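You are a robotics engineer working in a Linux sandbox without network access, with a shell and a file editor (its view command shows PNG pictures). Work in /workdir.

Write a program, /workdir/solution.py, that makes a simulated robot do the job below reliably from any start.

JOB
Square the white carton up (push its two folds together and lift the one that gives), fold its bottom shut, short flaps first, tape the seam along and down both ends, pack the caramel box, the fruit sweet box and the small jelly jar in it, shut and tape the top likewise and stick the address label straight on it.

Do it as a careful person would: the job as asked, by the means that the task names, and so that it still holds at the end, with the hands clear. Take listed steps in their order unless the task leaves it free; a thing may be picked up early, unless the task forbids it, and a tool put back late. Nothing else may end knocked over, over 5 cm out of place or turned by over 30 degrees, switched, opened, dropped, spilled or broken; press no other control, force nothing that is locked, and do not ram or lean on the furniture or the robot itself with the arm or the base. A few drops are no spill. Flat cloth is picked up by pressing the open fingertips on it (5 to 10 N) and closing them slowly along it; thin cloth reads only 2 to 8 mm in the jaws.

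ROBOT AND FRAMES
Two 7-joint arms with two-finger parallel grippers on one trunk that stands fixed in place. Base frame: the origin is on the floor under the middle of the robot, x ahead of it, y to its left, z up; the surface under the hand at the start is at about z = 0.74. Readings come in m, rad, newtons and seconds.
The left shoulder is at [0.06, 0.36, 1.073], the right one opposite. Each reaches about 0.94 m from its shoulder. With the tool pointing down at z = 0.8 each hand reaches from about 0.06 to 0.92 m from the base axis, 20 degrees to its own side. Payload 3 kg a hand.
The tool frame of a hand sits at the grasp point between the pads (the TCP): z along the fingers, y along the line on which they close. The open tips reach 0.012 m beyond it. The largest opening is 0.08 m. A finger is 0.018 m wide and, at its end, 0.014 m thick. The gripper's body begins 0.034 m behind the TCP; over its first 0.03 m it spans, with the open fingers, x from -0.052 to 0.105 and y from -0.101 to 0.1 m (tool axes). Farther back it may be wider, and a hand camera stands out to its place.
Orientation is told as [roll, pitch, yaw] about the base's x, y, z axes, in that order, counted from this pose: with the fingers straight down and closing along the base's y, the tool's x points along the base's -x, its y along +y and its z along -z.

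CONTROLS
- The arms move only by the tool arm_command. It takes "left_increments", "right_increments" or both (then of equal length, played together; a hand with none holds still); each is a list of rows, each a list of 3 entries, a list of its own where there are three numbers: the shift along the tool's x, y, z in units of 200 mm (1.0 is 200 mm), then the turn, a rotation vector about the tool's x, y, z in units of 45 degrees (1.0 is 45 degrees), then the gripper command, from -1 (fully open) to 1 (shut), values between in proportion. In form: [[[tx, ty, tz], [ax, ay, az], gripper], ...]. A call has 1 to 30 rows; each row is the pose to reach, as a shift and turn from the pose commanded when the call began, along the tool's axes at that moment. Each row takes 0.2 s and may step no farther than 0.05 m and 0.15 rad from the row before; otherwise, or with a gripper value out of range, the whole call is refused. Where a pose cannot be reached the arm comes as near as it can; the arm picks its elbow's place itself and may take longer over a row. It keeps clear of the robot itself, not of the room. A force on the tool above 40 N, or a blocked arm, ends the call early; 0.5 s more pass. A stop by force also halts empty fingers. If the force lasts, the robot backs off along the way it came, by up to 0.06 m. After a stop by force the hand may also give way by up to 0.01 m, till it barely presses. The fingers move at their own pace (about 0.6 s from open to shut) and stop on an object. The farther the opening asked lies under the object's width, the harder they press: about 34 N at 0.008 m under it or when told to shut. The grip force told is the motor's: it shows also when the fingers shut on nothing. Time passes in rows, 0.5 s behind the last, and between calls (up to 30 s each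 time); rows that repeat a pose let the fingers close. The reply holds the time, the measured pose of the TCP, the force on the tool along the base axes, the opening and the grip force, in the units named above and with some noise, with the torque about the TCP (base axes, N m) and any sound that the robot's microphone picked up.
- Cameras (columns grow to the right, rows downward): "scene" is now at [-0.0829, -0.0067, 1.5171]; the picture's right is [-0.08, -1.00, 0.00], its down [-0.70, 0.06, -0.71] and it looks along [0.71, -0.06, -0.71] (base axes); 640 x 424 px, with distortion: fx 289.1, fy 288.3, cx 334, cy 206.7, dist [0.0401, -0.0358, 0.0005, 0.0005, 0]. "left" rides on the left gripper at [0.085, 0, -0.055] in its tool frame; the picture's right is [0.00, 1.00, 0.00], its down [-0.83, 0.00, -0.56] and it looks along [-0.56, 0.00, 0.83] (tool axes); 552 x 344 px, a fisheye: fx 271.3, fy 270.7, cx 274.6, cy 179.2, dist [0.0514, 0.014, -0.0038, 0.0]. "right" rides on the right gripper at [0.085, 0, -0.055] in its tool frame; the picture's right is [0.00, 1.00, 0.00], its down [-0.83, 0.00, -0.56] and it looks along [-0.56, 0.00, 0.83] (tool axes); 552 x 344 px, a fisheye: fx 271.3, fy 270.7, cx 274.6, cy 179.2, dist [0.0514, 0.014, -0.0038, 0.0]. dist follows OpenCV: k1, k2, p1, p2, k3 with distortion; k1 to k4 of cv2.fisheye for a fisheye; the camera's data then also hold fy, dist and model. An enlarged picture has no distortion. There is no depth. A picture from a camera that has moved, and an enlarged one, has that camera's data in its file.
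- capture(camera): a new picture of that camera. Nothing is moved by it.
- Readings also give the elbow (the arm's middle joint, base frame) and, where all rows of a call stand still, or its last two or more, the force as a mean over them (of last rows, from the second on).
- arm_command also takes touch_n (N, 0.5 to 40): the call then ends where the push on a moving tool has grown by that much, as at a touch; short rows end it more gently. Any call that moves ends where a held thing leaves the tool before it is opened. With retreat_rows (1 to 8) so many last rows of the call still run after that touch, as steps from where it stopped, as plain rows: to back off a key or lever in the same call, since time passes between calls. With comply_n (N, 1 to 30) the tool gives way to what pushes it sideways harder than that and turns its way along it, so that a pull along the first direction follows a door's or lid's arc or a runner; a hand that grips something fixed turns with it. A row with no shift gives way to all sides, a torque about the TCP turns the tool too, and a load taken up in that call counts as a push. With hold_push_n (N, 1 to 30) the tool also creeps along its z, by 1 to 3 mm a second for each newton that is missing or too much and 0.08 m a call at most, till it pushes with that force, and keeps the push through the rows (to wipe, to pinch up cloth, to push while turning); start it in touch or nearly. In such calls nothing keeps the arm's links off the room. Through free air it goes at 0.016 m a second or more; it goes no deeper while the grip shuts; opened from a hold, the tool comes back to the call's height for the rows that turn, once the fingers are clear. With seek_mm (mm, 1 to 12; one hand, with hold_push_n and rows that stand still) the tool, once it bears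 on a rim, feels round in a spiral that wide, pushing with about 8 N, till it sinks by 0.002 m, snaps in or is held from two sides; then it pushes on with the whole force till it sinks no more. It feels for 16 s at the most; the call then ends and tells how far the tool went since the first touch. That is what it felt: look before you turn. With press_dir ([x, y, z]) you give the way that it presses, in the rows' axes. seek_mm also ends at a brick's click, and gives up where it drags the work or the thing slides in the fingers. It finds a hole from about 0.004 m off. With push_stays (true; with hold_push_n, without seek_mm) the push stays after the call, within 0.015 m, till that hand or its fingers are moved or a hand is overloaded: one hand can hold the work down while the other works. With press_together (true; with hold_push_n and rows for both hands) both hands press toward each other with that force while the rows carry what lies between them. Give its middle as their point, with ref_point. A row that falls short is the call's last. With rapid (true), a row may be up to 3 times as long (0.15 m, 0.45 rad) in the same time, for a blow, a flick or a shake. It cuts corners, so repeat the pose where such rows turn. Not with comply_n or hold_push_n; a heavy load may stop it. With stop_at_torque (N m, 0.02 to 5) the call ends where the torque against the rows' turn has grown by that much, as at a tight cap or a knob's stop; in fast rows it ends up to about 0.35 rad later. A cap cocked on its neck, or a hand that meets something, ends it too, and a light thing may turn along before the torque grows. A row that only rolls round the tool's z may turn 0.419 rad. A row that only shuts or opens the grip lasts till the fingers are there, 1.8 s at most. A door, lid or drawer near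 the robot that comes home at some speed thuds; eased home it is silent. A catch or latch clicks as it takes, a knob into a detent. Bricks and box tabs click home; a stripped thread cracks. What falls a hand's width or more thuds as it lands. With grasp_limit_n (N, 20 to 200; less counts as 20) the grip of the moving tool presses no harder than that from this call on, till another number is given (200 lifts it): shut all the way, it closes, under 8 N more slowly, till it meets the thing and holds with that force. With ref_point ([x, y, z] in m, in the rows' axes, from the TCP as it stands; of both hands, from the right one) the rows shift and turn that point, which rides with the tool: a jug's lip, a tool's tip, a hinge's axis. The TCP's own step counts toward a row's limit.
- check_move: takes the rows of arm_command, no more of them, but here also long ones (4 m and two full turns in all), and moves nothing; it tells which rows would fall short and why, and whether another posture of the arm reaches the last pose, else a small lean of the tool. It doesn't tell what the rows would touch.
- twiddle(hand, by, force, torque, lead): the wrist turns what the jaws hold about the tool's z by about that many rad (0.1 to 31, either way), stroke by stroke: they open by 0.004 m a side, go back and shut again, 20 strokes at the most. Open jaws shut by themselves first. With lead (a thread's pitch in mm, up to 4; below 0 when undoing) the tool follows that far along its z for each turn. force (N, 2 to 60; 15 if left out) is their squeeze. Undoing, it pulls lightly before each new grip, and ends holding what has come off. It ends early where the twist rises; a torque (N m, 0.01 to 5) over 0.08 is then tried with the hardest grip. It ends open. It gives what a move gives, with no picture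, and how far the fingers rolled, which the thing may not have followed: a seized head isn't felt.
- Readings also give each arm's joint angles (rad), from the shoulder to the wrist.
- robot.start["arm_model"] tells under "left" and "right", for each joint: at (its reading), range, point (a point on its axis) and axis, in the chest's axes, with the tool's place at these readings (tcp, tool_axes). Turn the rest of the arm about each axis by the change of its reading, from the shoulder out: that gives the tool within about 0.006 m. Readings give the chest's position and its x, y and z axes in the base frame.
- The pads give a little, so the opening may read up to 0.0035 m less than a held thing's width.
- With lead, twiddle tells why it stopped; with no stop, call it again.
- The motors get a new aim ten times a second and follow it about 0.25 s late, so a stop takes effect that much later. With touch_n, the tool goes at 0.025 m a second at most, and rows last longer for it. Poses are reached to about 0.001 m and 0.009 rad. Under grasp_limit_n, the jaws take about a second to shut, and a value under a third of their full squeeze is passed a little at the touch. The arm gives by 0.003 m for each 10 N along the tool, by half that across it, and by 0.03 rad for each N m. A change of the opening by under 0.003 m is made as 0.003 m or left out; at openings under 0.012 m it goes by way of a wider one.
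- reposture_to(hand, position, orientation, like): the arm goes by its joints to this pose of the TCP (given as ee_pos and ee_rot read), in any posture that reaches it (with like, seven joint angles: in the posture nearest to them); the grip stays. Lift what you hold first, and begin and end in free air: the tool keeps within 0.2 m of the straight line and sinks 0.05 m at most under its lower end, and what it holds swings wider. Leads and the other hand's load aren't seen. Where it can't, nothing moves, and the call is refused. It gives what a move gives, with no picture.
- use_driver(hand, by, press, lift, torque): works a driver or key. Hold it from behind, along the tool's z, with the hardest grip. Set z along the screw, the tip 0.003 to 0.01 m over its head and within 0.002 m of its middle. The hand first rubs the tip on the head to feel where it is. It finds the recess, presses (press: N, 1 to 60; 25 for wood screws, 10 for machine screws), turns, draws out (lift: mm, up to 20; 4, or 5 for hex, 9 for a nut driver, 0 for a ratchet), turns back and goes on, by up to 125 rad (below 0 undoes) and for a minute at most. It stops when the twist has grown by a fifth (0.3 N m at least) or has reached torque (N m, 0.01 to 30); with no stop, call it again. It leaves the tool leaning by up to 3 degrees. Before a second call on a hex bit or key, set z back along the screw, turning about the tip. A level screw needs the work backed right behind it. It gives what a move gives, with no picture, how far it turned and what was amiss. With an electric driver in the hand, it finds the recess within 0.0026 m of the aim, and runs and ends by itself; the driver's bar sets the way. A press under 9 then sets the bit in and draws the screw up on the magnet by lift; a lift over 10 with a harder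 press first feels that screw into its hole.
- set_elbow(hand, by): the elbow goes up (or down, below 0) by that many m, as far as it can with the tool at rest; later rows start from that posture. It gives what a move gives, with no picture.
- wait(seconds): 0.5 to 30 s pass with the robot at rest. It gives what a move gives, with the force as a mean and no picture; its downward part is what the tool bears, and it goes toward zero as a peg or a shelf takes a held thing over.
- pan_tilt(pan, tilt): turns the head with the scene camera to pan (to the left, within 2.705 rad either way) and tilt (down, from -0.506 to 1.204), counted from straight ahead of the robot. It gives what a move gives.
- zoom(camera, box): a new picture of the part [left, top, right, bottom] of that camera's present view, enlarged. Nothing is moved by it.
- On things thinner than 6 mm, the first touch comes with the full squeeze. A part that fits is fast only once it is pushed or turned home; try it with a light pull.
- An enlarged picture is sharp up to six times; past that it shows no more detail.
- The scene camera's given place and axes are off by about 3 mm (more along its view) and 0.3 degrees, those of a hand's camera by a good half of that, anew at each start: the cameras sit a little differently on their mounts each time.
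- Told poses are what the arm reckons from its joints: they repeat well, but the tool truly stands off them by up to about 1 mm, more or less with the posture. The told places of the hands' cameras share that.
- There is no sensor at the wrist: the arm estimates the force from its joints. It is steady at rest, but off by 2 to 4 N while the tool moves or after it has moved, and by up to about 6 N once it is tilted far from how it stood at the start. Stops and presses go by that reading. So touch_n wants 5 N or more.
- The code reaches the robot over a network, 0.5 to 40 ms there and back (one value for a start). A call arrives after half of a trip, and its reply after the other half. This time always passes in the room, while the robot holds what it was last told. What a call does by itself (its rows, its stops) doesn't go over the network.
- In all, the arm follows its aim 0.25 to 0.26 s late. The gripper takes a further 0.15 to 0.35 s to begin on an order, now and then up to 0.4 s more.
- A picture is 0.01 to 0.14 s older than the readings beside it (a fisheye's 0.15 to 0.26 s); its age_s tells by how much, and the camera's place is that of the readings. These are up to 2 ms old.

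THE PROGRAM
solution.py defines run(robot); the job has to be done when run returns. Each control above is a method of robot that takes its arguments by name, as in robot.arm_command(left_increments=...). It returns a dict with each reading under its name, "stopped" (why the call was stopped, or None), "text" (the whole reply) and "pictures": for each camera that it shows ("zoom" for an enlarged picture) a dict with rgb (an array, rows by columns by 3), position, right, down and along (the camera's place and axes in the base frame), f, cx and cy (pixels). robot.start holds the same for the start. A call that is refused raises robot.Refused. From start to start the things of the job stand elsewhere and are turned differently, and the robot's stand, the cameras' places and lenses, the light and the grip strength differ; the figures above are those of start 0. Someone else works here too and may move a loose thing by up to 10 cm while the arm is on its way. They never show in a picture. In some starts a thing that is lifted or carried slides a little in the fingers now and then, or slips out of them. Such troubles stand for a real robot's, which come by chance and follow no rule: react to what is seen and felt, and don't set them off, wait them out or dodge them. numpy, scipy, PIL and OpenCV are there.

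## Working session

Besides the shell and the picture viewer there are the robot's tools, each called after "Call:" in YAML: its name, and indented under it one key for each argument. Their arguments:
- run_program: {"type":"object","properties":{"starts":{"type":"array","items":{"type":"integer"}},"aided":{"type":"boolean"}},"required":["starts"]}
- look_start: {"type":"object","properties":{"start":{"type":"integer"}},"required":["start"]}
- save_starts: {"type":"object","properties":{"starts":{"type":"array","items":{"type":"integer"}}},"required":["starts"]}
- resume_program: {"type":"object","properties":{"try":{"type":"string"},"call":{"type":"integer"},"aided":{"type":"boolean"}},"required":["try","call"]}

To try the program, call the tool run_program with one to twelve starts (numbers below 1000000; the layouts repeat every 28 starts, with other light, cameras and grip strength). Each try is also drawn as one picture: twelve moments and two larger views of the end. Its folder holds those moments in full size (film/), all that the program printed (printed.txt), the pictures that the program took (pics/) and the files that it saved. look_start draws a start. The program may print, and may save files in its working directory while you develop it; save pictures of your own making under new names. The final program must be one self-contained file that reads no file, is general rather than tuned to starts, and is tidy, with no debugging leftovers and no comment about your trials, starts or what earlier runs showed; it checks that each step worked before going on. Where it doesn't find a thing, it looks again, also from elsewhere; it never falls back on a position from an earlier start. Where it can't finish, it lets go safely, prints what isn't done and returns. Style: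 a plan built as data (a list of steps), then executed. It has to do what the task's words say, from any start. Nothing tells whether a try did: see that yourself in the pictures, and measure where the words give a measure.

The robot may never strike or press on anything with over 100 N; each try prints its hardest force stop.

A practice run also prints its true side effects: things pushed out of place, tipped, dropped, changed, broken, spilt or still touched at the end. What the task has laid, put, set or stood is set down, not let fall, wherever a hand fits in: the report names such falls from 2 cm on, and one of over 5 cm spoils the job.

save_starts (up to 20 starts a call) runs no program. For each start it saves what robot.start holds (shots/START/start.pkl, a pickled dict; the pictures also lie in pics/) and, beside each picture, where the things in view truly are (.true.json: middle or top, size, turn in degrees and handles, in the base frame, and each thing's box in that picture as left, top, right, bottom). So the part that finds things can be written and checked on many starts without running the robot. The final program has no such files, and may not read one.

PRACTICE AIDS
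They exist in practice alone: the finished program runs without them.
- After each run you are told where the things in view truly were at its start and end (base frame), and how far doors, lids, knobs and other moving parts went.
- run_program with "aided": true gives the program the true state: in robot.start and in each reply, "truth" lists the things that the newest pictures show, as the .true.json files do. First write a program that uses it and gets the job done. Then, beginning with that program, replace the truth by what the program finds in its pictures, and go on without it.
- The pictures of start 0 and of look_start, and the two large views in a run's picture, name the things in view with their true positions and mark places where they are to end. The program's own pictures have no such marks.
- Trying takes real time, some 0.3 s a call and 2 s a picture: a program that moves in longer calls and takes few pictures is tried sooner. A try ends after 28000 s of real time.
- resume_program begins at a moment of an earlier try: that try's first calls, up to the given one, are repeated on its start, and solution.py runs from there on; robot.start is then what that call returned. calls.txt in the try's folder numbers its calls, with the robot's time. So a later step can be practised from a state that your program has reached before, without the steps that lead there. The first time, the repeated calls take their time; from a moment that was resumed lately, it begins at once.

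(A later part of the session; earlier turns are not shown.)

Call:
run_program:
  starts: [71,72,73,74,75,76,77,78,79,80,81,82]
  aided: true

```text
start 71: the program ran to its end; ended at 1220 s after 595 calls; force stops 0; side effects: none; picture: runs/089_start71/film.png
truly, at the start (base frame, m): white carton middle [0.72, -0.116, 0.742], turned -99.0 degrees; caramel box middle [0.902, 0.175, 0.757], turned 127.0 degrees; white carton inside top [0.674, -0.109, 0.828], turned -99.0 degrees; fruit sweet box middle [0.751, 0.065, 0.755], turned -163.0 degrees; small jelly jar middle [0.765, 0.22, 0.769], turned -47.0 degrees; address label middle [0.565, -0.603, 0.815], turned -99.0 degrees; white carton back bottom flap middle [0.599, -0.269, 0.752], turned to 0.0 degrees (shut 90.0, open 0.0); white carton back wall middle [0.695, -0.284, 0.752], turned to 178.0 degrees (shut 90.0, open 0.0); white carton front bottom flap middle [0.625, -0.101, 0.742], turned to 0.0 degrees (shut 90.0, open 0.0); white carton left bottom flap middle [0.634, -0.067, 0.749], turned to 0.0 degrees (shut 90.0, open 0.0); white carton left wall middle [0.726, -0.081, 0.749], turned to 2.0 degrees (shut 90.0, open 0.0); white carton back top flap middle [0.79, -0.298, 0.752], turned to 0.0 degrees (shut 90.0, open 0.0); red tape gun middle [0.697, -0.491, 0.769], turned -9.0 degrees; label feeder middle [0.591, -0.607, 0.777], turned -99.0 degrees
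truly, at the end (base frame, m): white carton middle [0.736, 0.091, 0.795], turned -58.0 degrees; address label middle [0.7, 0.066, 0.85], turned 32.0 degrees
truly, parts that move: white carton back bottom flap turns from 90 (shut) to 0 (open) degrees: 0 at the start, -2.7 to 90.5 on the way, 90 at the end; white carton back wall turns from 90 (shut) to 0 (open) degrees: 178 at the start, 45 to 178 on the way, 90.7 at the end; white carton front bottom flap turns from 90 (shut) to 0 (open) degrees: 0 at the start, 0 to 90.5 on the way, 90 at the end; white carton left bottom flap turns from 90 (shut) to 0 (open) degrees: 0 at the start, 0 to 151.4 on the way, 89.7 at the end; white carton left wall turns from 90 (shut) to 0 (open) degrees: 2 at the start, 2 to 135 on the way, 89.3 at the end; white carton back top flap turns from 90 (shut) to 0 (open) degrees: 0 at the start, 0 to 90.6 on the way, 90.5 at the end; white carton left top flap turns from 90 (shut) to 0 (open) degrees: 0 at the start, 0 to 155.1 on the way, 94.8 at the end; white carton front top flap turns from 90 (shut) to 0 (open) degrees: 0 at the start, -0.2 to 90.5 on the way, 90.5 at the end
FAILED 2 #48 the left arm was stopped on its way ['shift_goods', 'put', 'approach']
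FAILED 4 #91 an arm cannot follow its path ['slide', 'drag', 'press']
FAILED 19 #408 the carton has moved ['close_in', 'confirm']
END #595 real 1699

start 72: the program ran to its end; ended at 1048 s after 493 calls; force stops 0; side effects: none; picture: runs/089_start72/film.png
truly, at the start (base frame, m): white carton middle [0.674, -0.095, 0.742], turned -90.0 degrees; caramel box middle [0.665, 0.131, 0.757], turned -117.0 degrees; white carton inside top [0.627, -0.095, 0.828], turned -90.0 degrees; fruit sweet box middle [0.738, 0.254, 0.755], turned 140.0 degrees; small jelly jar middle [0.866, 0.185, 0.769], turned -28.0 degrees; address label middle [0.528, -0.629, 0.815], turned -109.0 degrees; white carton back bottom flap middle [0.577, -0.265, 0.752], turned to 0.0 degrees (shut 90.0, open 0.0); red tape gun middle [0.663, -0.453, 0.769], turned -21.0 degrees; white carton back wall middle [0.674, -0.265, 0.752], turned to 178.0 degrees (shut 90.0, open 0.0); white carton back top flap middle [0.77, -0.265, 0.752], turned to 0.0 degrees (shut 90.0, open 0.0); white carton front bottom flap middle [0.577, -0.095, 0.742], turned to 0.0 degrees (shut 90.0, open 0.0); label feeder middle [0.552, -0.638, 0.777], turned -109.0 degrees; white carton left bottom flap middle [0.581, -0.06, 0.749], turned to 0.0 degrees (shut 90.0, open 0.0); white carton left wall middle [0.674, -0.06, 0.749], turned to 2.0 degrees (shut 90.0, open 0.0); white carton front top flap middle [0.77, -0.095, 0.742], turned to 0.0 degrees (shut 90.0, open 0.0)
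truly, at the end (base frame, m): white carton middle [0.661, 0.073, 0.795], turned -60.0 degrees; white carton inside top [0.586, 0.03, 0.748], turned -60.0 degrees; address label middle [0.62, 0.047, 0.85], turned -150.0 degrees
truly, parts that move: white carton back bottom flap turns from 90 (shut) to 0 (open) degrees: 0 at the start, -2.7 to 90.5 on the way, 90 at the end; white carton back wall turns from 90 (shut) to 0 (open) degrees: 178 at the start, 45 to 178 on the way, 91.2 at the end; white carton back top flap turns from 90 (shut) to 0 (open) degrees: 0 at the start, 0 to 90.5 on the way, 90.4 at the end; white carton front bottom flap turns from 90 (shut) to 0 (open) degrees: 0 at the start, 0 to 90.7 on the way, 90 at the end; white carton left bottom flap turns from 90 (shut) to 0 (open) degrees: 0 at the start, 0 to 165 on the way, 89.7 at the end; white carton left wall turns from 90 (shut) to 0 (open) degrees: 2 at the start, 2 to 135 on the way, 88.8 at the end; white carton front top flap turns from 90 (shut) to 0 (open) degrees: 0 at the start, 0 to 90.5 on the way, 90.4 at the end; white carton left top flap turns from 90 (shut) to 0 (open) degrees: 0 at the start, 0 to 155.1 on the way, 94.7 at the end
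END #493 real 1485

start 73: the program ran to its end; ended at 1162 s after 539 calls; force stops 0; side effects: none; picture: runs/089_start73/film.png
truly, at the start (base frame, m): caramel box middle [0.67, 0.121, 0.757], turned 141.0 degrees; white carton inside top [0.64, -0.127, 0.828], turned -103.0 degrees; fruit sweet box middle [0.848, 0.104, 0.755], turned -26.0 degrees; small jelly jar middle [0.922, 0.194, 0.769], turned -104.0 degrees; address label middle [0.652, -0.645, 0.815], turned -93.0 degrees; white carton back bottom flap middle [0.554, -0.282, 0.752], turned to 0.0 degrees (shut 90.0, open 0.0); white carton right bottom flap middle [0.551, -0.317, 0.745], turned to -0.0 degrees (shut 90.0, open 0.0); white carton back wall middle [0.648, -0.303, 0.752], turned to 178.0 degrees (shut 90.0, open 0.0); white carton front bottom flap middle [0.592, -0.116, 0.742], turned to 0.0 degrees (shut 90.0, open 0.0); white carton left bottom flap middle [0.603, -0.083, 0.749], turned to 0.0 degrees (shut 90.0, open 0.0); white carton back top flap middle [0.742, -0.324, 0.752], turned to 0.0 degrees (shut 90.0, open 0.0); white carton left wall middle [0.693, -0.103, 0.749], turned to 2.0 degrees (shut 90.0, open 0.0); white carton front top flap middle [0.78, -0.159, 0.742], turned to 0.0 degrees (shut 90.0, open 0.0); white carton left top flap middle [0.784, -0.123, 0.749], turned to 0.0 degrees (shut 90.0, open 0.0); red tape gun middle [0.741, -0.502, 0.769], turned -11.0 degrees
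truly, at the end (base frame, m): white carton middle [0.756, 0.108, 0.795], turned -54.0 degrees; address label middle [0.721, 0.074, 0.85], turned -145.0 degrees
truly, parts that move: white carton back bottom flap turns from 90 (shut) to 0 (open) degrees: 0 at the start, -2.6 to 90.5 on the way, 90 at the end; white carton right bottom flap turns from 90 (shut) to 0 (open) degrees: -0 at the start, -0 to 155.8 on the way, 89.7 at the end; white carton back wall turns from 90 (shut) to 0 (open) degrees: 178 at the start, 45 to 178 on the way, 90.8 at the end; white carton front bottom flap turns from 90 (shut) to 0 (open) degrees: 0 at the start, 0 to 90.6 on the way, 90 at the end; white carton left bottom flap turns from 90 (shut) to 0 (open) degrees: 0 at the start, 0 to 155.4 on the way, 89.7 at the end; white carton back top flap turns from 90 (shut) to 0 (open) degrees: 0 at the start, 0 to 90.6 on the way, 90.5 at the end; white carton left wall turns from 90 (shut) to 0 (open) degrees: 2 at the start, 2 to 135 on the way, 89.2 at the end; white carton front top flap turns from 90 (shut) to 0 (open) degrees: 0 at the start, -0.5 to 90.5 on the way, 90.5 at the end
END #539 real 1695

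start 74: the program ran to its end; ended at 1165 s after 546 calls; force stops 0; side effects: none; picture: runs/089_start74/film.png
truly, at the start (base frame, m): caramel box middle [0.697, 0.353, 0.757], turned -118.0 degrees; white carton inside top [0.689, 0.139, 0.828], turned -96.0 degrees; fruit sweet box middle [0.896, 0.425, 0.755], turned 118.0 degrees; small jelly jar middle [0.893, 0.278, 0.769], turned -84.0 degrees; address label middle [0.577, -0.408, 0.815], turned -92.0 degrees; white carton back bottom flap middle [0.622, -0.025, 0.752], turned to 0.0 degrees (shut 90.0, open 0.0); white carton back wall middle [0.718, -0.035, 0.752], turned to 178.0 degrees (shut 90.0, open 0.0); red tape gun middle [0.728, -0.261, 0.769], turned -11.0 degrees; white carton back top flap middle [0.814, -0.045, 0.752], turned to 0.0 degrees (shut 90.0, open 0.0); label feeder middle [0.603, -0.409, 0.777], turned -92.0 degrees; white carton left bottom flap middle [0.648, 0.179, 0.749], turned to 0.0 degrees (shut 90.0, open 0.0); white carton front bottom flap middle [0.64, 0.144, 0.742], turned to 0.0 degrees (shut 90.0, open 0.0); white carton left wall middle [0.74, 0.169, 0.749], turned to 2.0 degrees (shut 90.0, open 0.0); white carton front top flap middle [0.832, 0.124, 0.742], turned to 0.0 degrees (shut 90.0, open 0.0)
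truly, at the end (base frame, m): white carton middle [0.767, 0.16, 0.795], turned -53.0 degrees; white carton inside top [0.698, 0.107, 0.748], turned -53.0 degrees; small jelly jar middle [0.669, 0.067, 0.774], turned 163.0 degrees; address label middle [0.729, 0.132, 0.85], turned -143.0 degrees
truly, parts that move: white carton back bottom flap turns from 90 (shut) to 0 (open) degrees: 0 at the start, -2.9 to 90.5 on the way, 90 at the end; white carton back wall turns from 90 (shut) to 0 (open) degrees: 178 at the start, 45 to 178 on the way, 90.6 at the end; white carton back top flap turns from 90 (shut) to 0 (open) degrees: 0 at the start, 0 to 90.6 on the way, 90.5 at the end; white carton left bottom flap turns from 90 (shut) to 0 (open) degrees: 0 at the start, 0 to 155.8 on the way, 89.7 at the end; white carton front bottom flap turns from 90 (shut) to 0 (open) degrees: 0 at the start, 0 to 90.6 on the way, 90 at the end; white carton left wall turns from 90 (shut) to 0 (open) degrees: 2 at the start, 2 to 135 on the way, 89.4 at the end; white carton front top flap turns from 90 (shut) to 0 (open) degrees: 0 at the start, -1.2 to 90.6 on the way, 90.6 at the end; white carton left top flap turns from 90 (shut) to 0 (open) degrees: 0 at the start, 0 to 158.9 on the way, 97.2 at the end
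END #546 real 1735

start 75: the program ran to its end; ended at 1107 s after 516 calls; force stops 0; side effects: none; picture: runs/089_start75/film.png
truly, at the start (base frame, m): white carton middle [0.699, 0.107, 0.742], turned -84.0 degrees; caramel box middle [0.591, 0.308, 0.757], turned -56.0 degrees; white carton inside top [0.652, 0.102, 0.828], turned -84.0 degrees; fruit sweet box middle [0.707, 0.446, 0.755], turned 113.0 degrees; small jelly jar middle [0.84, 0.342, 0.769], turned -7.0 degrees; address label middle [0.674, -0.404, 0.815], turned -84.0 degrees; white carton back bottom flap middle [0.622, -0.072, 0.752], turned to 0.0 degrees (shut 90.0, open 0.0); white carton right bottom flap middle [0.629, -0.107, 0.745], turned to -0.0 degrees (shut 90.0, open 0.0); white carton front bottom flap middle [0.603, 0.096, 0.742], turned to 0.0 degrees (shut 90.0, open 0.0); white carton back wall middle [0.718, -0.062, 0.752], turned to 178.0 degrees (shut 90.0, open 0.0); white carton left bottom flap middle [0.604, 0.132, 0.749], turned to 0.0 degrees (shut 90.0, open 0.0); white carton left wall middle [0.695, 0.142, 0.749], turned to 2.0 degrees (shut 90.0, open 0.0); white carton back top flap middle [0.813, -0.052, 0.752], turned to 0.0 degrees (shut 90.0, open 0.0); white carton left top flap middle [0.787, 0.152, 0.749], turned to 0.0 degrees (shut 90.0, open 0.0)
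truly, at the end (base frame, m): white carton middle [0.833, 0.0, 0.795], turned -33.0 degrees; white carton inside top [0.786, -0.073, 0.748], turned -33.0 degrees; address label middle [0.674, -0.404, 0.815], turned -84.0 degrees
truly, parts that move: white carton back bottom flap turns from 90 (shut) to 0 (open) degrees: 0 at the start, -2.8 to 90.4 on the way, 90 at the end; white carton right bottom flap turns from 90 (shut) to 0 (open) degrees: -0 at the start, -0 to 152.4 on the way, 89.7 at the end; white carton front bottom flap turns from 90 (shut) to 0 (open) degrees: 0 at the start, 0 to 90.6 on the way, 90 at the end; white carton back wall turns from 90 (shut) to 0 (open) degrees: 178 at the start, 45 to 178 on the way, 91.3 at the end; white carton left bottom flap turns from 90 (shut) to 0 (open) degrees: 0 at the start, 0 to 161 on the way, 89.7 at the end; white carton left wall turns from 90 (shut) to 0 (open) degrees: 2 at the start, 2 to 135 on the way, 88.7 at the end; white carton back top flap turns from 90 (shut) to 0 (open) degrees: 0 at the start, 0 to 90.5 on the way, 90.4 at the end; white carton left top flap turns from 90 (shut) to 0 (open) degrees: 0 at the start, 0 to 156.9 on the way, 95.8 at the end
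FAILED 9 #130 the carton has moved ['close_in', 'confirm']
FAILED 8 #154 an arm cannot follow its path ['move_both', '_play2', 'play']
FAILED 24 #510 the right arm finds no way there ['approach']
FAILED 21 #515 the right arm finds no way there ['hoist_gun', 'slide_gun', 'slide']
FAILED 21 #515 the right arm finds no way there ['hoist_gun', 'slide_gun', 'slide']
FAILED 21 #515 the right arm finds no way there ['hoist_gun', 'slide_gun', 'slide']
GAVE UP
END #515 real 1573

start 76: the program ran to its end; ended at 1181 s after 577 calls; force stops 1, the hardest at 40 N; side effects: none; picture: runs/089_start76/film.png
truly, at the start (base frame, m): white carton middle [0.556, -0.059, 0.742], turned -78.0 degrees; caramel box middle [0.693, 0.192, 0.757], turned 68.0 degrees; white carton inside top [0.51, -0.068, 0.828], turned -78.0 degrees; fruit sweet box middle [0.559, 0.241, 0.755], turned 117.0 degrees; small jelly jar middle [0.862, 0.005, 0.769], turned 155.0 degrees; address label middle [0.476, -0.594, 0.815], turned -94.0 degrees; white carton back bottom flap middle [0.496, -0.244, 0.752], turned to 0.0 degrees (shut 90.0, open 0.0); white carton back wall middle [0.59, -0.225, 0.752], turned to 178.0 degrees (shut 90.0, open 0.0); white carton back top flap middle [0.685, -0.206, 0.752], turned to 0.0 degrees (shut 90.0, open 0.0); white carton front bottom flap middle [0.462, -0.078, 0.742], turned to 0.0 degrees (shut 90.0, open 0.0); white carton left bottom flap middle [0.459, -0.043, 0.749], turned to 0.0 degrees (shut 90.0, open 0.0); white carton left wall middle [0.549, -0.024, 0.749], turned to 2.0 degrees (shut 90.0, open 0.0); white carton front top flap middle [0.651, -0.039, 0.742], turned to 0.0 degrees (shut 90.0, open 0.0);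 white carton left top flap middle [0.64, -0.006, 0.749], turned to 0.0 degrees (shut 90.0, open 0.0); red tape gun middle [0.759, -0.453, 0.769], turned -1.0 degrees; label feeder middle [0.502, -0.596, 0.777], turned -94.0 degrees
truly, at the end (base frame, m): white carton middle [0.661, 0.097, 0.795], turned -56.0 degrees; white carton inside top [0.589, 0.049, 0.748], turned -56.0 degrees; small jelly jar middle [0.556, 0.007, 0.774], turned 69.0 degrees; address label middle [0.626, 0.077, 0.85], turned 33.0 degrees; label feeder middle [0.502, -0.596, 0.777], turned -94.0 degrees
truly, parts that move: white carton back bottom flap turns from 90 (shut) to 0 (open) degrees: 0 at the start, -2.7 to 90.6 on the way, 90 at the end; white carton back wall turns from 90 (shut) to 0 (open) degrees: 178 at the start, 45 to 178 on the way, 90.3 at the end; white carton back top flap turns from 90 (shut) to 0 (open) degrees: 0 at the start, 0 to 90.6 on the way, 90.5 at the end; white carton front bottom flap turns from 90 (shut) to 0 (open) degrees: 0 at the start, 0 to 90.6 on the way, 90 at the end; white carton left bottom flap turns from 90 (shut) to 0 (open) degrees: 0 at the start, 0 to 157.2 on the way, 89.7 at the end; white carton left wall turns from 90 (shut) to 0 (open) degrees: 2 at the start, 2 to 135 on the way, 89.7 at the end; white carton front top flap turns from 90 (shut) to 0 (open) degrees: 0 at the start, 0 to 90.6 on the way, 90.6 at the end; white carton left top flap turns from 90 (shut) to 0 (open) degrees: 0 at the start, 0 to 157 on the way, 96 at the end
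FAILED 8 #126 the carton has moved ['close_in', 'confirm']
FAILED 14 #261 the carton has moved ['close_in', 'confirm']
FAILED 19 #403 the carton has moved ['close_in', 'confirm']
END #576 real 1535

start 77: the program ran to its end; ended at 1033 s after 500 calls; force stops 0; side effects: none; picture: runs/089_start77/film.png
truly, at the start (base frame, m): white carton middle [0.651, 0.255, 0.742], turned -82.0 degrees; caramel box middle [0.534, 0.572, 0.757], turned -90.0 degrees; white carton inside top [0.604, 0.248, 0.828], turned -82.0 degrees; fruit sweet box middle [0.62, 0.538, 0.755], turned -88.0 degrees; small jelly jar middle [0.79, 0.567, 0.769], turned -44.0 degrees; address label middle [0.646, -0.256, 0.815], turned -82.0 degrees; white carton back bottom flap middle [0.58, 0.073, 0.752], turned to 0.0 degrees (shut 90.0, open 0.0); white carton right bottom flap middle [0.589, 0.039, 0.745], turned to -0.0 degrees (shut 90.0, open 0.0); white carton back wall middle [0.676, 0.087, 0.752], turned to 178.0 degrees (shut 90.0, open 0.0); white carton front bottom flap middle [0.555, 0.241, 0.742], turned to 0.0 degrees (shut 90.0, open 0.0); white carton left bottom flap middle [0.554, 0.276, 0.749], turned to 0.0 degrees (shut 90.0, open 0.0); white carton back top flap middle [0.771, 0.101, 0.752], turned to 0.0 degrees (shut 90.0, open 0.0); white carton left wall middle [0.645, 0.29, 0.749], turned to 2.0 degrees (shut 90.0, open 0.0); red tape gun middle [0.739, -0.111, 0.769], turned 8.0 degrees; white carton front top flap middle [0.746, 0.269, 0.742], turned to 0.0 degrees (shut 90.0, open 0.0); label feeder middle [0.672, -0.253, 0.777], turned -82.0 degrees
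truly, at the end (base frame, m): white carton middle [0.667, 0.114, 0.795], turned -54.0 degrees; caramel box middle [0.641, 0.061, 0.763], turned -144.0 degrees; address label middle [0.646, -0.256, 0.815], turned -82.0 degrees
truly, parts that move: white carton back bottom flap turns from 90 (shut) to 0 (open) degrees: 0 at the start, -2.8 to 90.5 on the way, 90.1 at the end; white carton right bottom flap turns from 90 (shut) to 0 (open) degrees: -0 at the start, -0 to 152.8 on the way, 89.9 at the end; white carton back wall turns from 90 (shut) to 0 (open) degrees: 178 at the start, 45 to 178 on the way, 90.6 at the end; white carton front bottom flap turns from 90 (shut) to 0 (open) degrees: 0 at the start, 0 to 90.7 on the way, 90.1 at the end; white carton left bottom flap turns from 90 (shut) to 0 (open) degrees: 0 at the start, 0 to 159.9 on the way, 89.9 at the end; white carton back top flap turns from 90 (shut) to 0 (open) degrees: 0 at the start, 0 to 87.2 on the way, 43.5 at the end; white carton left wall turns from 90 (shut) to 0 (open) degrees: 2 at the start, 2 to 135 on the way, 89.4 at the end; white carton front top flap turns from 90 (shut) to 0 (open) degrees: 0 at the start, -0.3 to 85.7 on the way, 42.1 at the end
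FAILED 3 #80 the right arm was stopped on its way ['carry_gun', 'put', 'approach']
FAILED 22 #491 the right arm was stopped on its way ['poise_gun', '<genexpr>', 'travel']
FAILED 21 #500 there is no room to grip the tape gun ['hoist_gun', 'gun_berth']
FAILED 21 #500 there is no room to grip the tape gun ['hoist_gun', 'gun_berth']
FAILED 21 #500 there is no room to grip the tape gun ['hoist_gun', 'gun_berth']
GAVE UP
END #500 real 1522

start 78: the program ran to its end; ended at 1184 s after 561 calls; force stops 0; side effects: none; picture: runs/089_start78/film.png
truly, at the start (base frame, m): caramel box middle [0.63, 0.377, 0.757], turned -150.0 degrees; white carton inside top [0.628, 0.041, 0.828], turned -99.0 degrees; fruit sweet box middle [0.908, 0.171, 0.755], turned 103.0 degrees; small jelly jar middle [0.789, 0.225, 0.769], turned 2.0 degrees; address label middle [0.52, -0.453, 0.815], turned -99.0 degrees; white carton back bottom flap middle [0.554, -0.12, 0.752], turned to 0.0 degrees (shut 90.0, open 0.0); white carton back wall middle [0.649, -0.134, 0.752], turned to 178.0 degrees (shut 90.0, open 0.0); white carton front bottom flap middle [0.579, 0.048, 0.742], turned to 0.0 degrees (shut 90.0, open 0.0); white carton back top flap middle [0.744, -0.149, 0.752], turned to 0.0 degrees (shut 90.0, open 0.0); red tape gun middle [0.652, -0.342, 0.769], turned -9.0 degrees; white carton left bottom flap middle [0.588, 0.082, 0.749], turned to 0.0 degrees (shut 90.0, open 0.0); white carton left wall middle [0.68, 0.069, 0.749], turned to 2.0 degrees (shut 90.0, open 0.0); label feeder middle [0.545, -0.457, 0.777], turned -99.0 degrees; white carton front top flap middle [0.77, 0.019, 0.742], turned to 0.0 degrees (shut 90.0, open 0.0);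 white carton left top flap middle [0.771, 0.055, 0.749], turned to 0.0 degrees (shut 90.0, open 0.0)
truly, at the end (base frame, m): white carton middle [0.665, 0.104, 0.795], turned -57.0 degrees; white carton inside top [0.592, 0.057, 0.748], turned -57.0 degrees; fruit sweet box middle [0.551, 0.081, 0.762], turned -151.0 degrees; small jelly jar middle [0.556, 0.013, 0.775], turned -146.0 degrees; address label middle [0.628, 0.077, 0.85], turned -148.0 degrees
truly, parts that move: white carton back bottom flap turns from 90 (shut) to 0 (open) degrees: 0 at the start, -2.9 to 90.7 on the way, 90 at the end; white carton back wall turns from 90 (shut) to 0 (open) degrees: 178 at the start, 45 to 178 on the way, 90.2 at the end; white carton front bottom flap turns from 90 (shut) to 0 (open) degrees: 0 at the start, 0 to 90.8 on the way, 90 at the end; white carton back top flap turns from 90 (shut) to 0 (open) degrees: 0 at the start, 0 to 90.4 on the way, 90.3 at the end; white carton left bottom flap turns from 90 (shut) to 0 (open) degrees: 0 at the start, 0 to 162.4 on the way, 89.7 at the end; white carton left wall turns from 90 (shut) to 0 (open) degrees: 2 at the start, 2 to 135 on the way, 89.8 at the end; white carton front top flap turns from 90 (shut) to 0 (open) degrees: 0 at the start, -0.5 to 90.4 on the way, 90.3 at the end; white carton left top flap turns from 90 (shut) to 0 (open) degrees: 0 at the start, 0 to 140.2 on the way, 91.2 at the end
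END #561 real 1574

start 79: the program ran to its end; ended at 1108 s after 525 calls; force stops 0; side effects: none; picture: runs/089_start79/film.png
truly, at the start (base frame, m): white carton middle [0.632, 0.153, 0.742], turned -80.0 degrees; caramel box middle [0.644, 0.352, 0.757], turned -37.0 degrees; white carton inside top [0.586, 0.144, 0.828], turned -80.0 degrees; fruit sweet box middle [0.562, 0.468, 0.755], turned 99.0 degrees; small jelly jar middle [0.737, 0.413, 0.769], turned -138.0 degrees; address label middle [0.741, -0.358, 0.815], turned -100.0 degrees; white carton back wall middle [0.663, -0.014, 0.752], turned to 178.0 degrees (shut 90.0, open 0.0); white carton back bottom flap middle [0.569, -0.032, 0.752], turned to 0.0 degrees (shut 90.0, open 0.0); red tape gun middle [0.806, -0.164, 0.769], turned 3.0 degrees; white carton back top flap middle [0.758, 0.003, 0.752], turned to 0.0 degrees (shut 90.0, open 0.0); white carton left bottom flap middle [0.535, 0.171, 0.749], turned to 0.0 degrees (shut 90.0, open 0.0); label feeder middle [0.766, -0.362, 0.777], turned -100.0 degrees; white carton left wall middle [0.626, 0.187, 0.749], turned to 2.0 degrees (shut 90.0, open 0.0); white carton front bottom flap middle [0.538, 0.135, 0.742], turned to 0.0 degrees (shut 90.0, open 0.0); white carton left top flap middle [0.717, 0.204, 0.749], turned to 0.0 degrees (shut 90.0, open 0.0); white carton front top flap middle [0.727, 0.17, 0.742], turned to 0.0 degrees (shut 90.0, open 0.0)
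truly, at the end (base frame, m): white carton middle [0.677, 0.137, 0.795], turned -58.0 degrees; white carton inside top [0.603, 0.091, 0.748], turned -58.0 degrees; address label middle [0.637, 0.111, 0.851], turned -149.0 degrees
truly, parts that move: white carton back wall turns from 90 (shut) to 0 (open) degrees: 178 at the start, 45 to 178 on the way, 90.8 at the end; white carton back bottom flap turns from 90 (shut) to 0 (open) degrees: 0 at the start, -2.8 to 90.6 on the way, 90 at the end; white carton back top flap turns from 90 (shut) to 0 (open) degrees: 0 at the start, 0 to 90.6 on the way, 90.5 at the end; white carton left bottom flap turns from 90 (shut) to 0 (open) degrees: 0 at the start, 0 to 150.4 on the way, 89.7 at the end; white carton left wall turns from 90 (shut) to 0 (open) degrees: 2 at the start, 2 to 135 on the way, 89.2 at the end; white carton front bottom flap turns from 90 (shut) to 0 (open) degrees: 0 at the start, 0 to 90.5 on the way, 90 at the end; white carton left top flap turns from 90 (shut) to 0 (open) degrees: 0 at the start, 0 to 152.9 on the way, 93.9 at the end; white carton front top flap turns from 90 (shut) to 0 (open) degrees: 0 at the start, -0.1 to 90.5 on the way, 90.4 at the end
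END #525 real 1574

start 80: the program ran to its end; ended at 1172 s after 557 calls; force stops 0; side effects: none; picture: runs/089_start80/film.png
truly, at the start (base frame, m): white carton middle [0.676, -0.129, 0.742], turned -102.0 degrees; caramel box middle [0.649, 0.202, 0.757], turned 103.0 degrees; white carton inside top [0.63, -0.119, 0.828], turned -102.0 degrees; fruit sweet box middle [0.656, 0.066, 0.755], turned -148.0 degrees; small jelly jar middle [0.912, 0.112, 0.769], turned 172.0 degrees; address label middle [0.49, -0.605, 0.815], turned -102.0 degrees; white carton back bottom flap middle [0.546, -0.274, 0.752], turned to 0.0 degrees (shut 90.0, open 0.0); white carton back wall middle [0.64, -0.295, 0.752], turned to 178.0 degrees (shut 90.0, open 0.0); red tape gun middle [0.628, -0.502, 0.769], turned -12.0 degrees; white carton back top flap middle [0.734, -0.316, 0.752], turned to 0.0 degrees (shut 90.0, open 0.0); label feeder middle [0.515, -0.611, 0.777], turned -102.0 degrees; white carton front bottom flap middle [0.582, -0.108, 0.742], turned to 0.0 degrees (shut 90.0, open 0.0); white carton left bottom flap middle [0.593, -0.075, 0.749], turned to 0.0 degrees (shut 90.0, open 0.0); white carton left wall middle [0.684, -0.095, 0.749], turned to 2.0 degrees (shut 90.0, open 0.0); white carton front top flap middle [0.77, -0.15, 0.742], turned to 0.0 degrees (shut 90.0, open 0.0); white carton left top flap middle [0.774, -0.114, 0.749], turned to 0.0 degrees (shut 90.0, open 0.0)
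truly, at the end (base frame, m): white carton middle [0.7, 0.097, 0.795], turned -59.0 degrees; address label middle [0.667, 0.075, 0.85], turned 30.0 degrees; label feeder middle [0.515, -0.611, 0.777], turned -102.0 degrees
truly, parts that move: white carton back bottom flap turns from 90 (shut) to 0 (open) degrees: 0 at the start, -2.7 to 90.5 on the way, 90 at the end; white carton back wall turns from 90 (shut) to 0 (open) degrees: 178 at the start, 45 to 178 on the way, 90.8 at the end; white carton back top flap turns from 90 (shut) to 0 (open) degrees: 0 at the start, -0.6 to 90.6 on the way, 90.5 at the end; white carton front bottom flap turns from 90 (shut) to 0 (open) degrees: 0 at the start, 0 to 90.6 on the way, 90 at the end; white carton left bottom flap turns from 90 (shut) to 0 (open) degrees: 0 at the start, 0 to 162.1 on the way, 89.7 at the end; white carton left wall turns from 90 (shut) to 0 (open) degrees: 2 at the start, 2 to 135 on the way, 89.2 at the end; white carton front top flap turns from 90 (shut) to 0 (open) degrees: 0 at the start, -0.2 to 90.5 on the way, 90.5 at the end; white carton left top flap turns from 90 (shut) to 0 (open) degrees: 0 at the start, 0 to 155.1 on the way, 94.8 at the end
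END #556 real 1576

start 81: the program ran to its end; ended at 1190 s after 570 calls; force stops 0; side effects: none; picture: runs/089_start81/film.png
truly, at the start (base frame, m): white carton middle [0.641, 0.153, 0.742], turned -83.0 degrees; caramel box middle [0.528, 0.506, 0.757], turned -60.0 degrees; white carton inside top [0.595, 0.147, 0.828], turned -83.0 degrees; fruit sweet box middle [0.626, 0.458, 0.755], turned 102.0 degrees; small jelly jar middle [0.58, 0.313, 0.769], turned -85.0 degrees; address label middle [0.675, -0.4, 0.815], turned -71.0 degrees; white carton back bottom flap middle [0.566, -0.027, 0.752], turned to 0.0 degrees (shut 90.0, open 0.0); white carton back wall middle [0.661, -0.016, 0.752], turned to 178.0 degrees (shut 90.0, open 0.0); white carton front bottom flap middle [0.546, 0.142, 0.742], turned to 0.0 degrees (shut 90.0, open 0.0); white carton left bottom flap middle [0.545, 0.177, 0.749], turned to 0.0 degrees (shut 90.0, open 0.0); white carton back top flap middle [0.757, -0.005, 0.752], turned to 0.0 degrees (shut 90.0, open 0.0); red tape gun middle [0.746, -0.197, 0.769], turned -2.0 degrees; white carton left wall middle [0.637, 0.188, 0.749], turned to 2.0 degrees (shut 90.0, open 0.0)
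truly, at the end (base frame, m): white carton middle [0.666, 0.162, 0.795], turned -50.0 degrees; caramel box middle [0.643, 0.11, 0.763], turned 41.0 degrees; fruit sweet box middle [0.561, 0.12, 0.762], turned 40.0 degrees; address label middle [0.631, 0.132, 0.85], turned 39.0 degrees
truly, parts that move: white carton back bottom flap turns from 90 (shut) to 0 (open) degrees: 0 at the start, -2.8 to 90.6 on the way, 90.1 at the end; white carton back wall turns from 90 (shut) to 0 (open) degrees: 178 at the start, 45 to 178 on the way, 90.4 at the end; white carton front bottom flap turns from 90 (shut) to 0 (open) degrees: 0 at the start, 0 to 90.6 on the way, 90 at the end; white carton left bottom flap turns from 90 (shut) to 0 (open) degrees: 0 at the start, 0 to 158.3 on the way, 89.7 at the end; white carton back top flap turns from 90 (shut) to 0 (open) degrees: 0 at the start, 0 to 90.6 on the way, 90.5 at the end; white carton left wall turns from 90 (shut) to 0 (open) degrees: 2 at the start, 2 to 135 on the way, 89.6 at the end; white carton left top flap turns from 90 (shut) to 0 (open) degrees: 0 at the start, 0 to 152.5 on the way, 94.9 at the end; white carton front top flap turns from 90 (shut) to 0 (open) degrees: 0 at the start, -0.2 to 90.6 on the way, 90.5 at the end
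FAILED 17 #336 the left arm was stopped on its way ['approach', 'travel', 'swing']
END #570 real 1669

start 82: the program ran to its end; ended at 1307 s after 626 calls; force stops 2, the hardest at 40 N; side effects: none; picture: runs/089_start82/film.png
truly, at the start (base frame, m): white carton middle [0.692, 0.181, 0.742], turned -78.0 degrees; caramel box middle [0.519, 0.415, 0.757], turned -163.0 degrees; white carton inside top [0.646, 0.171, 0.828], turned -78.0 degrees; fruit sweet box middle [0.821, 0.492, 0.755], turned 20.0 degrees; small jelly jar middle [0.844, 0.395, 0.769], turned -72.0 degrees; address label middle [0.722, -0.329, 0.815], turned -78.0 degrees; white carton back bottom flap middle [0.634, -0.006, 0.752], turned to 0.0 degrees (shut 90.0, open 0.0); white carton right bottom flap middle [0.646, -0.039, 0.745], turned to -0.0 degrees (shut 90.0, open 0.0); white carton back wall middle [0.728, 0.015, 0.752], turned to 178.0 degrees (shut 90.0, open 0.0); white carton front bottom flap middle [0.598, 0.16, 0.742], turned to 0.0 degrees (shut 90.0, open 0.0); white carton left bottom flap middle [0.594, 0.195, 0.749], turned to 0.0 degrees (shut 90.0, open 0.0); red tape gun middle [0.805, -0.178, 0.769], turned 12.0 degrees; white carton left wall middle [0.684, 0.215, 0.749], turned to 2.0 degrees (shut 90.0, open 0.0); label feeder middle [0.748, -0.324, 0.777], turned -78.0 degrees; white carton back top flap middle [0.822, 0.036, 0.752], turned to 0.0 degrees (shut 90.0, open 0.0)
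truly, at the end (base frame, m): white carton middle [0.694, 0.189, 0.795], turned -55.0 degrees; white carton inside top [0.623, 0.139, 0.748], turned -55.0 degrees; address label middle [0.658, 0.161, 0.85], turned -145.0 degrees
truly, parts that move: white carton back bottom flap turns from 90 (shut) to 0 (open) degrees: 0 at the start, -2.7 to 90.5 on the way, 90 at the end; white carton right bottom flap turns from 90 (shut) to 0 (open) degrees: -0 at the start, -0 to 153.8 on the way, 89.7 at the end; white carton back wall turns from 90 (shut) to 0 (open) degrees: 178 at the start, 45 to 178 on the way, 90.5 at the end; white carton front bottom flap turns from 90 (shut) to 0 (open) degrees: 0 at the start, 0 to 90.6 on the way, 90 at the end; white carton left bottom flap turns from 90 (shut) to 0 (open) degrees: 0 at the start, 0 to 156 on the way, 89.7 at the end; white carton left wall turns from 90 (shut) to 0 (open) degrees: 2 at the start, 2 to 135 on the way, 89.5 at the end; white carton back top flap turns from 90 (shut) to 0 (open) degrees: 0 at the start, 0 to 90.6 on the way, 90.5 at the end; white carton left top flap turns from 90 (shut) to 0 (open) degrees: 0 at the start, 0 to 154.5 on the way, 94.4 at the end
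END #626 real 1774
```

```bash
cd /workdir; grep -n "MOVED.*carton\|pushed\|FAILED\| sight \|^== 2[1-4]" runs/089_start75/log.txt | cut -c1-75 | sed -n '2,50p'; for s in 76 82; do echo "## $s"; grep -B3 -A2 "STOP" runs/089_start$s/log.txt | cut -c1-170; done
```

```text
42:#98 sight [0.615 0.107] [-49.4 -2.9 0.4 1.5 1.5 0.6] 0.73 ERR -1,-1/-1.0
46:#117 sight [0.617 0.103] [-49.2 -0.8 -0.4 -0.9 2.3 2.2] 0.73 ERR -1,-3/-
47:#117 sight [0.617 0.103] [-49.2 -0.7 -0.3 -0.8 2.4 2.3] 0.71 ERR -1,-3/-
49:FAILED 9 #130 the carton has moved ['close_in', 'confirm']
51:#140 sight [0.618 0.104] [-48.7 -1.2 -0.8 -0.9 2.3 0.6] 0.70 ERR -0,-2/-
52:#140 sight [0.618 0.104] [-48.7 -1.1 -0.5 -0.8 2.2 0.3] 0.73 ERR -0,-2/-
56:FAILED 8 #154 an arm cannot follow its path ['move_both', '_play2', 'pla
58:#165 sight [0.619 0.102] [-48.9 -0.1 -0.4 -0.5 2.6 2.2] 0.72 ERR -1,-3/-
59:#165 sight [0.619 0.102] [-49. -0. -0.2 -0.4 2.5 2.4] 0.72 ERR -1,-3/-0.
64:#185 sight [0.621 0.103] [-48. -0.2 0.9 -0.1 1.4 0.1] 0.71 ERR -1,-0/0.1
65:#185 sight [0.621 0.103] [-48. -0.1 0.7 -0.3 1.6 -0.2] 0.76 ERR -1,-0/0.
76:#228 sight [0.62 0.104] [-48.2 -2.2 0. -0.1 -2. -2.2] 0.91 ERR -2,0/-0.2
98:#282 sight [0.621 0.103] [-47.7 -0.9 0.4 -1. 3. 1.5] 0.84 ERR -1,-0/0.2 
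100:#292 sight [0.622 0.104] [-47.6 -1.2 0.3 -0.1 7.1 8.1] 0.76 ERR -1,-0/0
106:#320 sight [0.628 0.106] [-49.2 1.7 1.1 2.2 2.4 -0.3] 0.80 ERR -1,-2/-0
110:#330 sight [0.629 0.106] [-47.1 0.6 0.2 3.1 3. 3.5] 0.79 ERR 0,-2/1.5 l
117:#356 sight [0.63 0.106] [-47.5 1.6 1.4 1.8 2.2 1.4] 0.80 ERR 0,-2/1.1 l
125:#381 sight [0.633 0.103] [-48.3 1.5 2.3 1.9 2.3 1.4] 0.79 ERR 0,-2/0.7 
130:#400 sight [0.632 0.102] [-49.3 1.9 1.1 2.3 2.5 -0.1] 0.80 ERR -1,-2/-0
134:#422 sight [0.632 0.102] [-49.2 1.3 -0.3 -0.3 2.3 2.5] 0.80 ERR -1,-2/-
137:== 21 take the tape gun again #435 t=932 real 1339
140:== 22 tape the top #447 t=954 real 1356
141:#450 sight [0.632 0.1 ] [-49. 1. 0. 0.6 -1.9 -2.7] 0.91 ERR -0,-4/-0.1 
159:== 23 put the tape gun down again #484 t=1053 real 1514
163:  !MOVED #488 white carton [0.697 0.163 0.795] [0.827, -0.03, 0.795] -4
167:== 24 check the top tape #496 t=1077 real 1543
168:#504 sight [0.619 0.105] [-49.7 17.7 0. -0.7 -1.4 1.3] 0.17 ERR -169,17
169:#504 sight [ 0.788 -0.077] [-32.7 0.6 0. 0.8 3.5 9.1] 0.86 ERR 1,-3/0.0
170:FAILED 24 #510 the right arm finds no way there ['approach']
171:== 21 take the tape gun again #515 t=1107 real 1567
172:FAILED 21 #515 the right arm finds no way there ['hoist_gun', 'slide_gu
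173:== 21 take the tape gun again #515 t=1107 real 1569
174:FAILED 21 #515 the right arm finds no way there ['hoist_gun', 'slide_gu
175:== 21 take the tape gun again #515 t=1107 real 1571
176:FAILED 21 #515 the right arm finds no way there ['hoist_gun', 'slide_gu
## 76
#276 sight [0.582 0.051] [-56.8 -1. 1.1 0.9 4.3 8.1] 0.71 ERR -2,2/-0.2 lb=96 rb=95 th=89.7 c=[0.584 0.05 0.879] yaw=-56.6 tilt=0.0
#276 sight [0.582 0.051] [-56.8 -1.2 1.1 0.4 4. 7.7] 0.71 ERR -2,2/-0.2 lb=96 rb=95 th=89.7 c=[0.584 0.05 0.879] yaw=-56.6 tilt=0.0
#287 confirm [0.594 0.057] [-55.6 -2.1 0.4 -0.6 0.7 1.9] 0.58 ERR 10,7/1.0 lb=96 rb=95 th=89.7 c=[0.584 0.05 0.879] yaw=-56.6 tilt=0.0
  STOP #292 stopped in row 25 (right hand): the force on the tool passed its limit at 40 N (the readings are from after the stop); the commanded pose is now the measured 
#292 low F [1. 1. 2.] [1. 0. 1.] lb=94 rb=94 th=89.7 c=[0.584 0.051 0.795] yaw=-57.2 tilt=0.0
#293 down F [-0. 1. 1.] [1. 0. 1.] lb=94 rb=94 th=89.7 c=[0.584 0.051 0.795] yaw=-57.0 tilt=0.0
## 82
#7 spots caramel box 12 [array([ 0.4549, 0.6982, 12.0866])] F [ 1. -0. -0.] [-0. -2. 1.]
  find caramel box [ 0.518  0.415 16.631] 0.99 1.00 ERR -1,0/-0.4
  !MOVED #12 caramel box [0.519 0.415 0.757] [0.529, 0.36, 0.757] -164.0 0
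  STOP #15 stopped in row 2 (left hand): the force on the tool passed its limit at 40 N (the readings are from after the stop); the commanded pose is now the measured one
  find caramel box [ 0.529  0.349 15.523] 0.99 1.00 ERR -2,-1/0.5
  find caramel box [ 0.531  0.347 15.319] 1.00 1.00 ERR -0,-3/0.3
--
#119 arc 18 [-0.0094 0.0008 0.0007] F [-3. 16. -0.] [ 3. -18. 4.] th=18.2 c=[0.678 0.146 0.77 ] yaw=-76.6 tilt=0.2
#120 arc 45 [-0.0071 -0.0003 0.0023] F [-2. 11. -0.] [ 3. -10. 4.] th=46.2 c=[0.674 0.163 0.805] yaw=-76.7 tilt=0.2
#123 arc 87 [0.0003 0.0013 0.0016] F [-2. 11. -2.] [ 2. -8. 14.] th=91.7 c=[0.663 0.207 0.832] yaw=-76.8 tilt=1.4
  STOP #124 stopped in row 3 (left hand): the force on the tool passed its limit at 40 N (the readings are from after the stop); the commanded pose is now the measured on
#124 alone F [-0. 1. -2.] [-1. -3. 2.] th=89.4 c=[0.662 0.208 0.829] yaw=-76.7 tilt=0.1
#125 ahead F [-0. 2. -3.] [-1. -3. 0.] th=104.5 c=[0.662 0.211 0.829] yaw=-76.7 tilt=0.3
```

```bash
cd /workdir && sed -n '153,167p' runs/089_start75/log.txt | cut -c1-150; sed -n '54,56p' runs/089_start75/log.txt | cut -c1-330; sed -n '8,17p;122,125p' runs/089_start82/calls.txt | tr '\n' ';'; grep -n "confirm" runs/089_start76/log.txt | cut -c1-90; grep -n "def flip_paths" -A32 src/e_paths.py
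```

```text
#477 rolled [-54. 7.] -0.9 rol [-50. 1. 11.] w=22.2 G=20 M=-0.75 off [-0. 0. 0.] F [ 1. -2. 25.] [1. 1. 4.] lt=96 rt=96 th=88.7 c=[0.633 0.104 0.795] 
#478 rolled [-97. 4.] -0.9 rol [-96. 0. 7.] w=22.7 G=20 M=-0.71 off [-1. 1. 1.] F [-1. -2. 24.] [-0. 3. 0.] lt=96 rt=96 th=88.7 c=[0.633 0.104 0.795] 
#479 rolled [-148. -8.] -0.2 rol [-148. -0. -8.] w=22.0 G=20 M=0.25 off [ 0. -1. -1.] F [-1. -2. 24.] [ 0. 2. -2.] lt=96 rt=96 th=88.7 c=[0.633 0.104 
#480 bear 0.0019 rol [-138. 1. -5.] w=22.0 G=20 M=0.10 off [ 0. -1. 0.] F [-0. -2. 24.] [-3. 3. -4.] lt=96 rt=96 th=88.7 c=[0.633 0.104 0.795] yaw=-48
#481 rolled [-132. -51.] 0.5 rol [-134. -0. -53.] w=22.4 G=20 M=0.36 off [-0. -2. -0.] F [-0. -1. 24.] [-3. 1. -5.] lt=96 rt=96 th=88.7 c=[0.633 0.104
#482 rolled [-129. -53.] 1.0 rol [-137. 1. -52.] w=23.1 G=20 M=0.48 off [ 1. -3. -0.] F [-1. -1. 23.] [-8. 1. 1.] lt=96 rt=96 th=88.7 c=[0.633 0.104 0
== 23 put the tape gun down again #484 t=1053 real 1514
  !SLIP #485 red tape gun [ 36. -18.  18.] [ 38. -14.  18.] -50.0 90
  !MOVED #488 caramel box [0.677 0.108 0.763] [0.812, -0.085, 0.763] 49.0 6
  !MOVED #488 small jelly jar [0.603 0.057 0.774] [0.744, -0.143, 0.774] -109.0 4
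  !MOVED #488 white carton [0.697 0.163 0.795] [0.827, -0.03, 0.795] -42.0 90
  !SLIP #489 red tape gun [ 38. -14.  18.] [ 37. -18.  18.] -60.0 38
  !SLIP #493 red tape gun [ 37. -18.  18.] [ 41. -15. -13.] 4.0 37
  !SLIP #495 red tape gun [ 41. -15. -13.] [16. 31. 68.] -22.0 0
== 24 check the top tape #496 t=1077 real 1543
#151 folded 155 F [9. 0. 0.] [-5. 2. -0.] lb=157 rb=150 th=89.4 c=[0.62 0.104 0.879] yaw=-48.2 tilt=0.2
  NOTE #154 right hand out of reach, approached as far as the arm can: row 4 (row 4: the arm is stretched; short by 0.014 m and 0.0 rad) left joints allow a turn about the tool's z o ([(46, 46, 247), (45, 45, 247), (46, 45, 248)], [0.202, -0.291, -0.065, 2.627, 0.155, 0.679, 0.75], [0.335, 1.131, 0.168, 0.476, 0.01, 1.593, -0.30
FAILED 8 #154 an arm cannot follow its path ['move_both', '_play2', 'play']
8 38.4 s reposture_to;9 40.0 s reposture_to;10 40.9 s arm_command;11 40.9 s capture;12 42.3 s arm_command;13 44.5 s arm_command;14 45.8 s arm_command;15 46.5 s arm_command;16 47.9 s reposture_to;17 48.0 s capture;122 241.0 s arm_command;123 245.3 s arm_command;124 246.3 s arm_command;125 248.2 s arm_command;48:#126 confirm [0.594 0.056] [-55.3 -2.8 0. 1.9 -0.4 -1.2] 0.58 ERR 10,7/1.3 th=88.2 c=[0
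49:FAILED 8 #126 the carton has moved ['close_in', 'confirm']
53:#146 confirm [0.594 0.056] [-55.5 -2.9 0. 1.8 -1.4 -1.5] 0.51 ERR 10,7/1.1 th=88.2 c=[0
58:#168 confirm [0.584 0.051] [-57.8 -0. 0. -0. -2.2 0.2] 0.46 ERR 0,1/-1.2 lb=96 rb=94 th
67:#194 confirm [0.583 0.051] [-57. -0.2 -0. 0.5 -1.3 -2. ] 0.61 ERR -1,2/-0.3 bb=43 fb=43
90:#261 confirm [0.594 0.057] [-55.8 -1.9 0.4 -1.2 6.4 1.7] 0.62 ERR 10,7/0.7 lb=96 rb=95 
91:FAILED 14 #261 the carton has moved ['close_in', 'confirm']
95:#287 confirm [0.594 0.057] [-55.6 -2.1 0.4 -0.6 0.7 1.9] 0.58 ERR 10,7/1.0 lb=96 rb=95 
108:#321 confirm [0.586 0.05 ] [-56.3 -0.2 1.9 1.6 1.5 1.7] 0.77 ERR 2,-0/0.8 rb=94 th=89.
115:#346 confirm [0.588 0.053] [-55.3 -0.1 2.2 0.6 1.3 1.8] 0.92 ERR 1,2/0.6 lb=94 th=89.7
127:#380 confirm [0.59 0.051] [-55.9 -0. 1.9 0.7 2.7 2. ] 0.88 ERR 2,3/0.4 rb=92 th=89.7 c
133:#403 confirm [0.6 0.056] [-55. -1.6 -0. 1.3 -0.4 0.7] 0.52 ERR 11,7/1.2 th=89.7 c=[0.5
134:FAILED 19 #403 the carton has moved ['close_in', 'confirm']
138:#424 confirm [0.599 0.056] [-55.2 -1.4 0. 0.8 -1.5 0.4] 0.55 ERR 11,8/1.1 th=89.7 c=[0
143:#446 confirm [0.586 0.048] [-56.2 0.4 -1.9 -1.4 1.5 -0. ] 0.64 ERR -2,-1/-0.1 lt=96 rt
153:#476 confirm [0.587 0.048] [-56.6 0.2 -0. 0.4 -0.5 -2.2] 0.57 ERR -1,-1/-0.5 bt=43 ft=
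203:def flip_paths(carton):
204-    return {'left': [driver_path(carton, sense) for sense in (1, -1)], 'right': [pivot_path(carton, swing) for swing in (0, 20, -20, 35)]}
205-
206-
207-def goods_grip(name, pitch=0, roll=0, offset=0.0, play=0.02):
208-    _, width, height = GOODS[name]
209-    return Pose((offset, 0, height - (0.005 if name == JAR else 0.002)), turn(X, roll) @ turn(Y, pitch) @ DOWN, width + play)
210-
211-
212-# Where each of the goods goes on the carton's floor, how far it is tilted on the way so that the hand fits in, and its grip.
213-Berth = namedtuple('Berth', 'place tilt detour grip')
214-BERTHS = {CARAMEL: Berth((0.028, 0.035, 90), -11, 0, goods_grip(CARAMEL, offset=-0.008)),
215-          FRUIT: Berth((-0.032, -0.019, -90), 20, -0.008, goods_grip(FRUIT, offset=0.01)),
216-          JAR: Berth((0.02, -0.05, -90), -9, 0.008, goods_grip(JAR, pitch=-24))}
217-
218-
219-def packing_path(carton, name, grip):
220-    place, tilt, detour, _ = BERTHS[name]
221-    rest = laid(*carton.place) @ Pose((*place[:2], 2 * CARD), turn(Z, place[2]))
222-    goal = (rest @ grip.jaws(0)).turned(turn(carton.w, tilt), rest.p + carton.u * np.sign(tilt) * GOODS[name][1] / 2)
223-    entry, aside = goal + carton.u * detour, -0.012 * rest.R[:, 0]
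224-    return [entry + aside + Z * 0.24, entry + aside + Z * 0.17, entry + Z * 0.15, entry + Z * 0.008, goal + Z * 0.007, goal]
225-
226-
227-# Ways to pinch the label: the side on which the hand's camera is, and how far the hand is turned in the plane of its pads.
228-PINCHES = [(side, swivel) for swivel in (0, 30, -30, 50) for side in (1, -1)]
229-
230-
231-def pinching(slope, style):
232-    """Tool axes with which the label runs down from the pads at this slope."""
233-    return axes(vec(cos(slope), 0, -sin(slope)), style[0] * Y) @ turn(Y, style[1])
234-
235-
```

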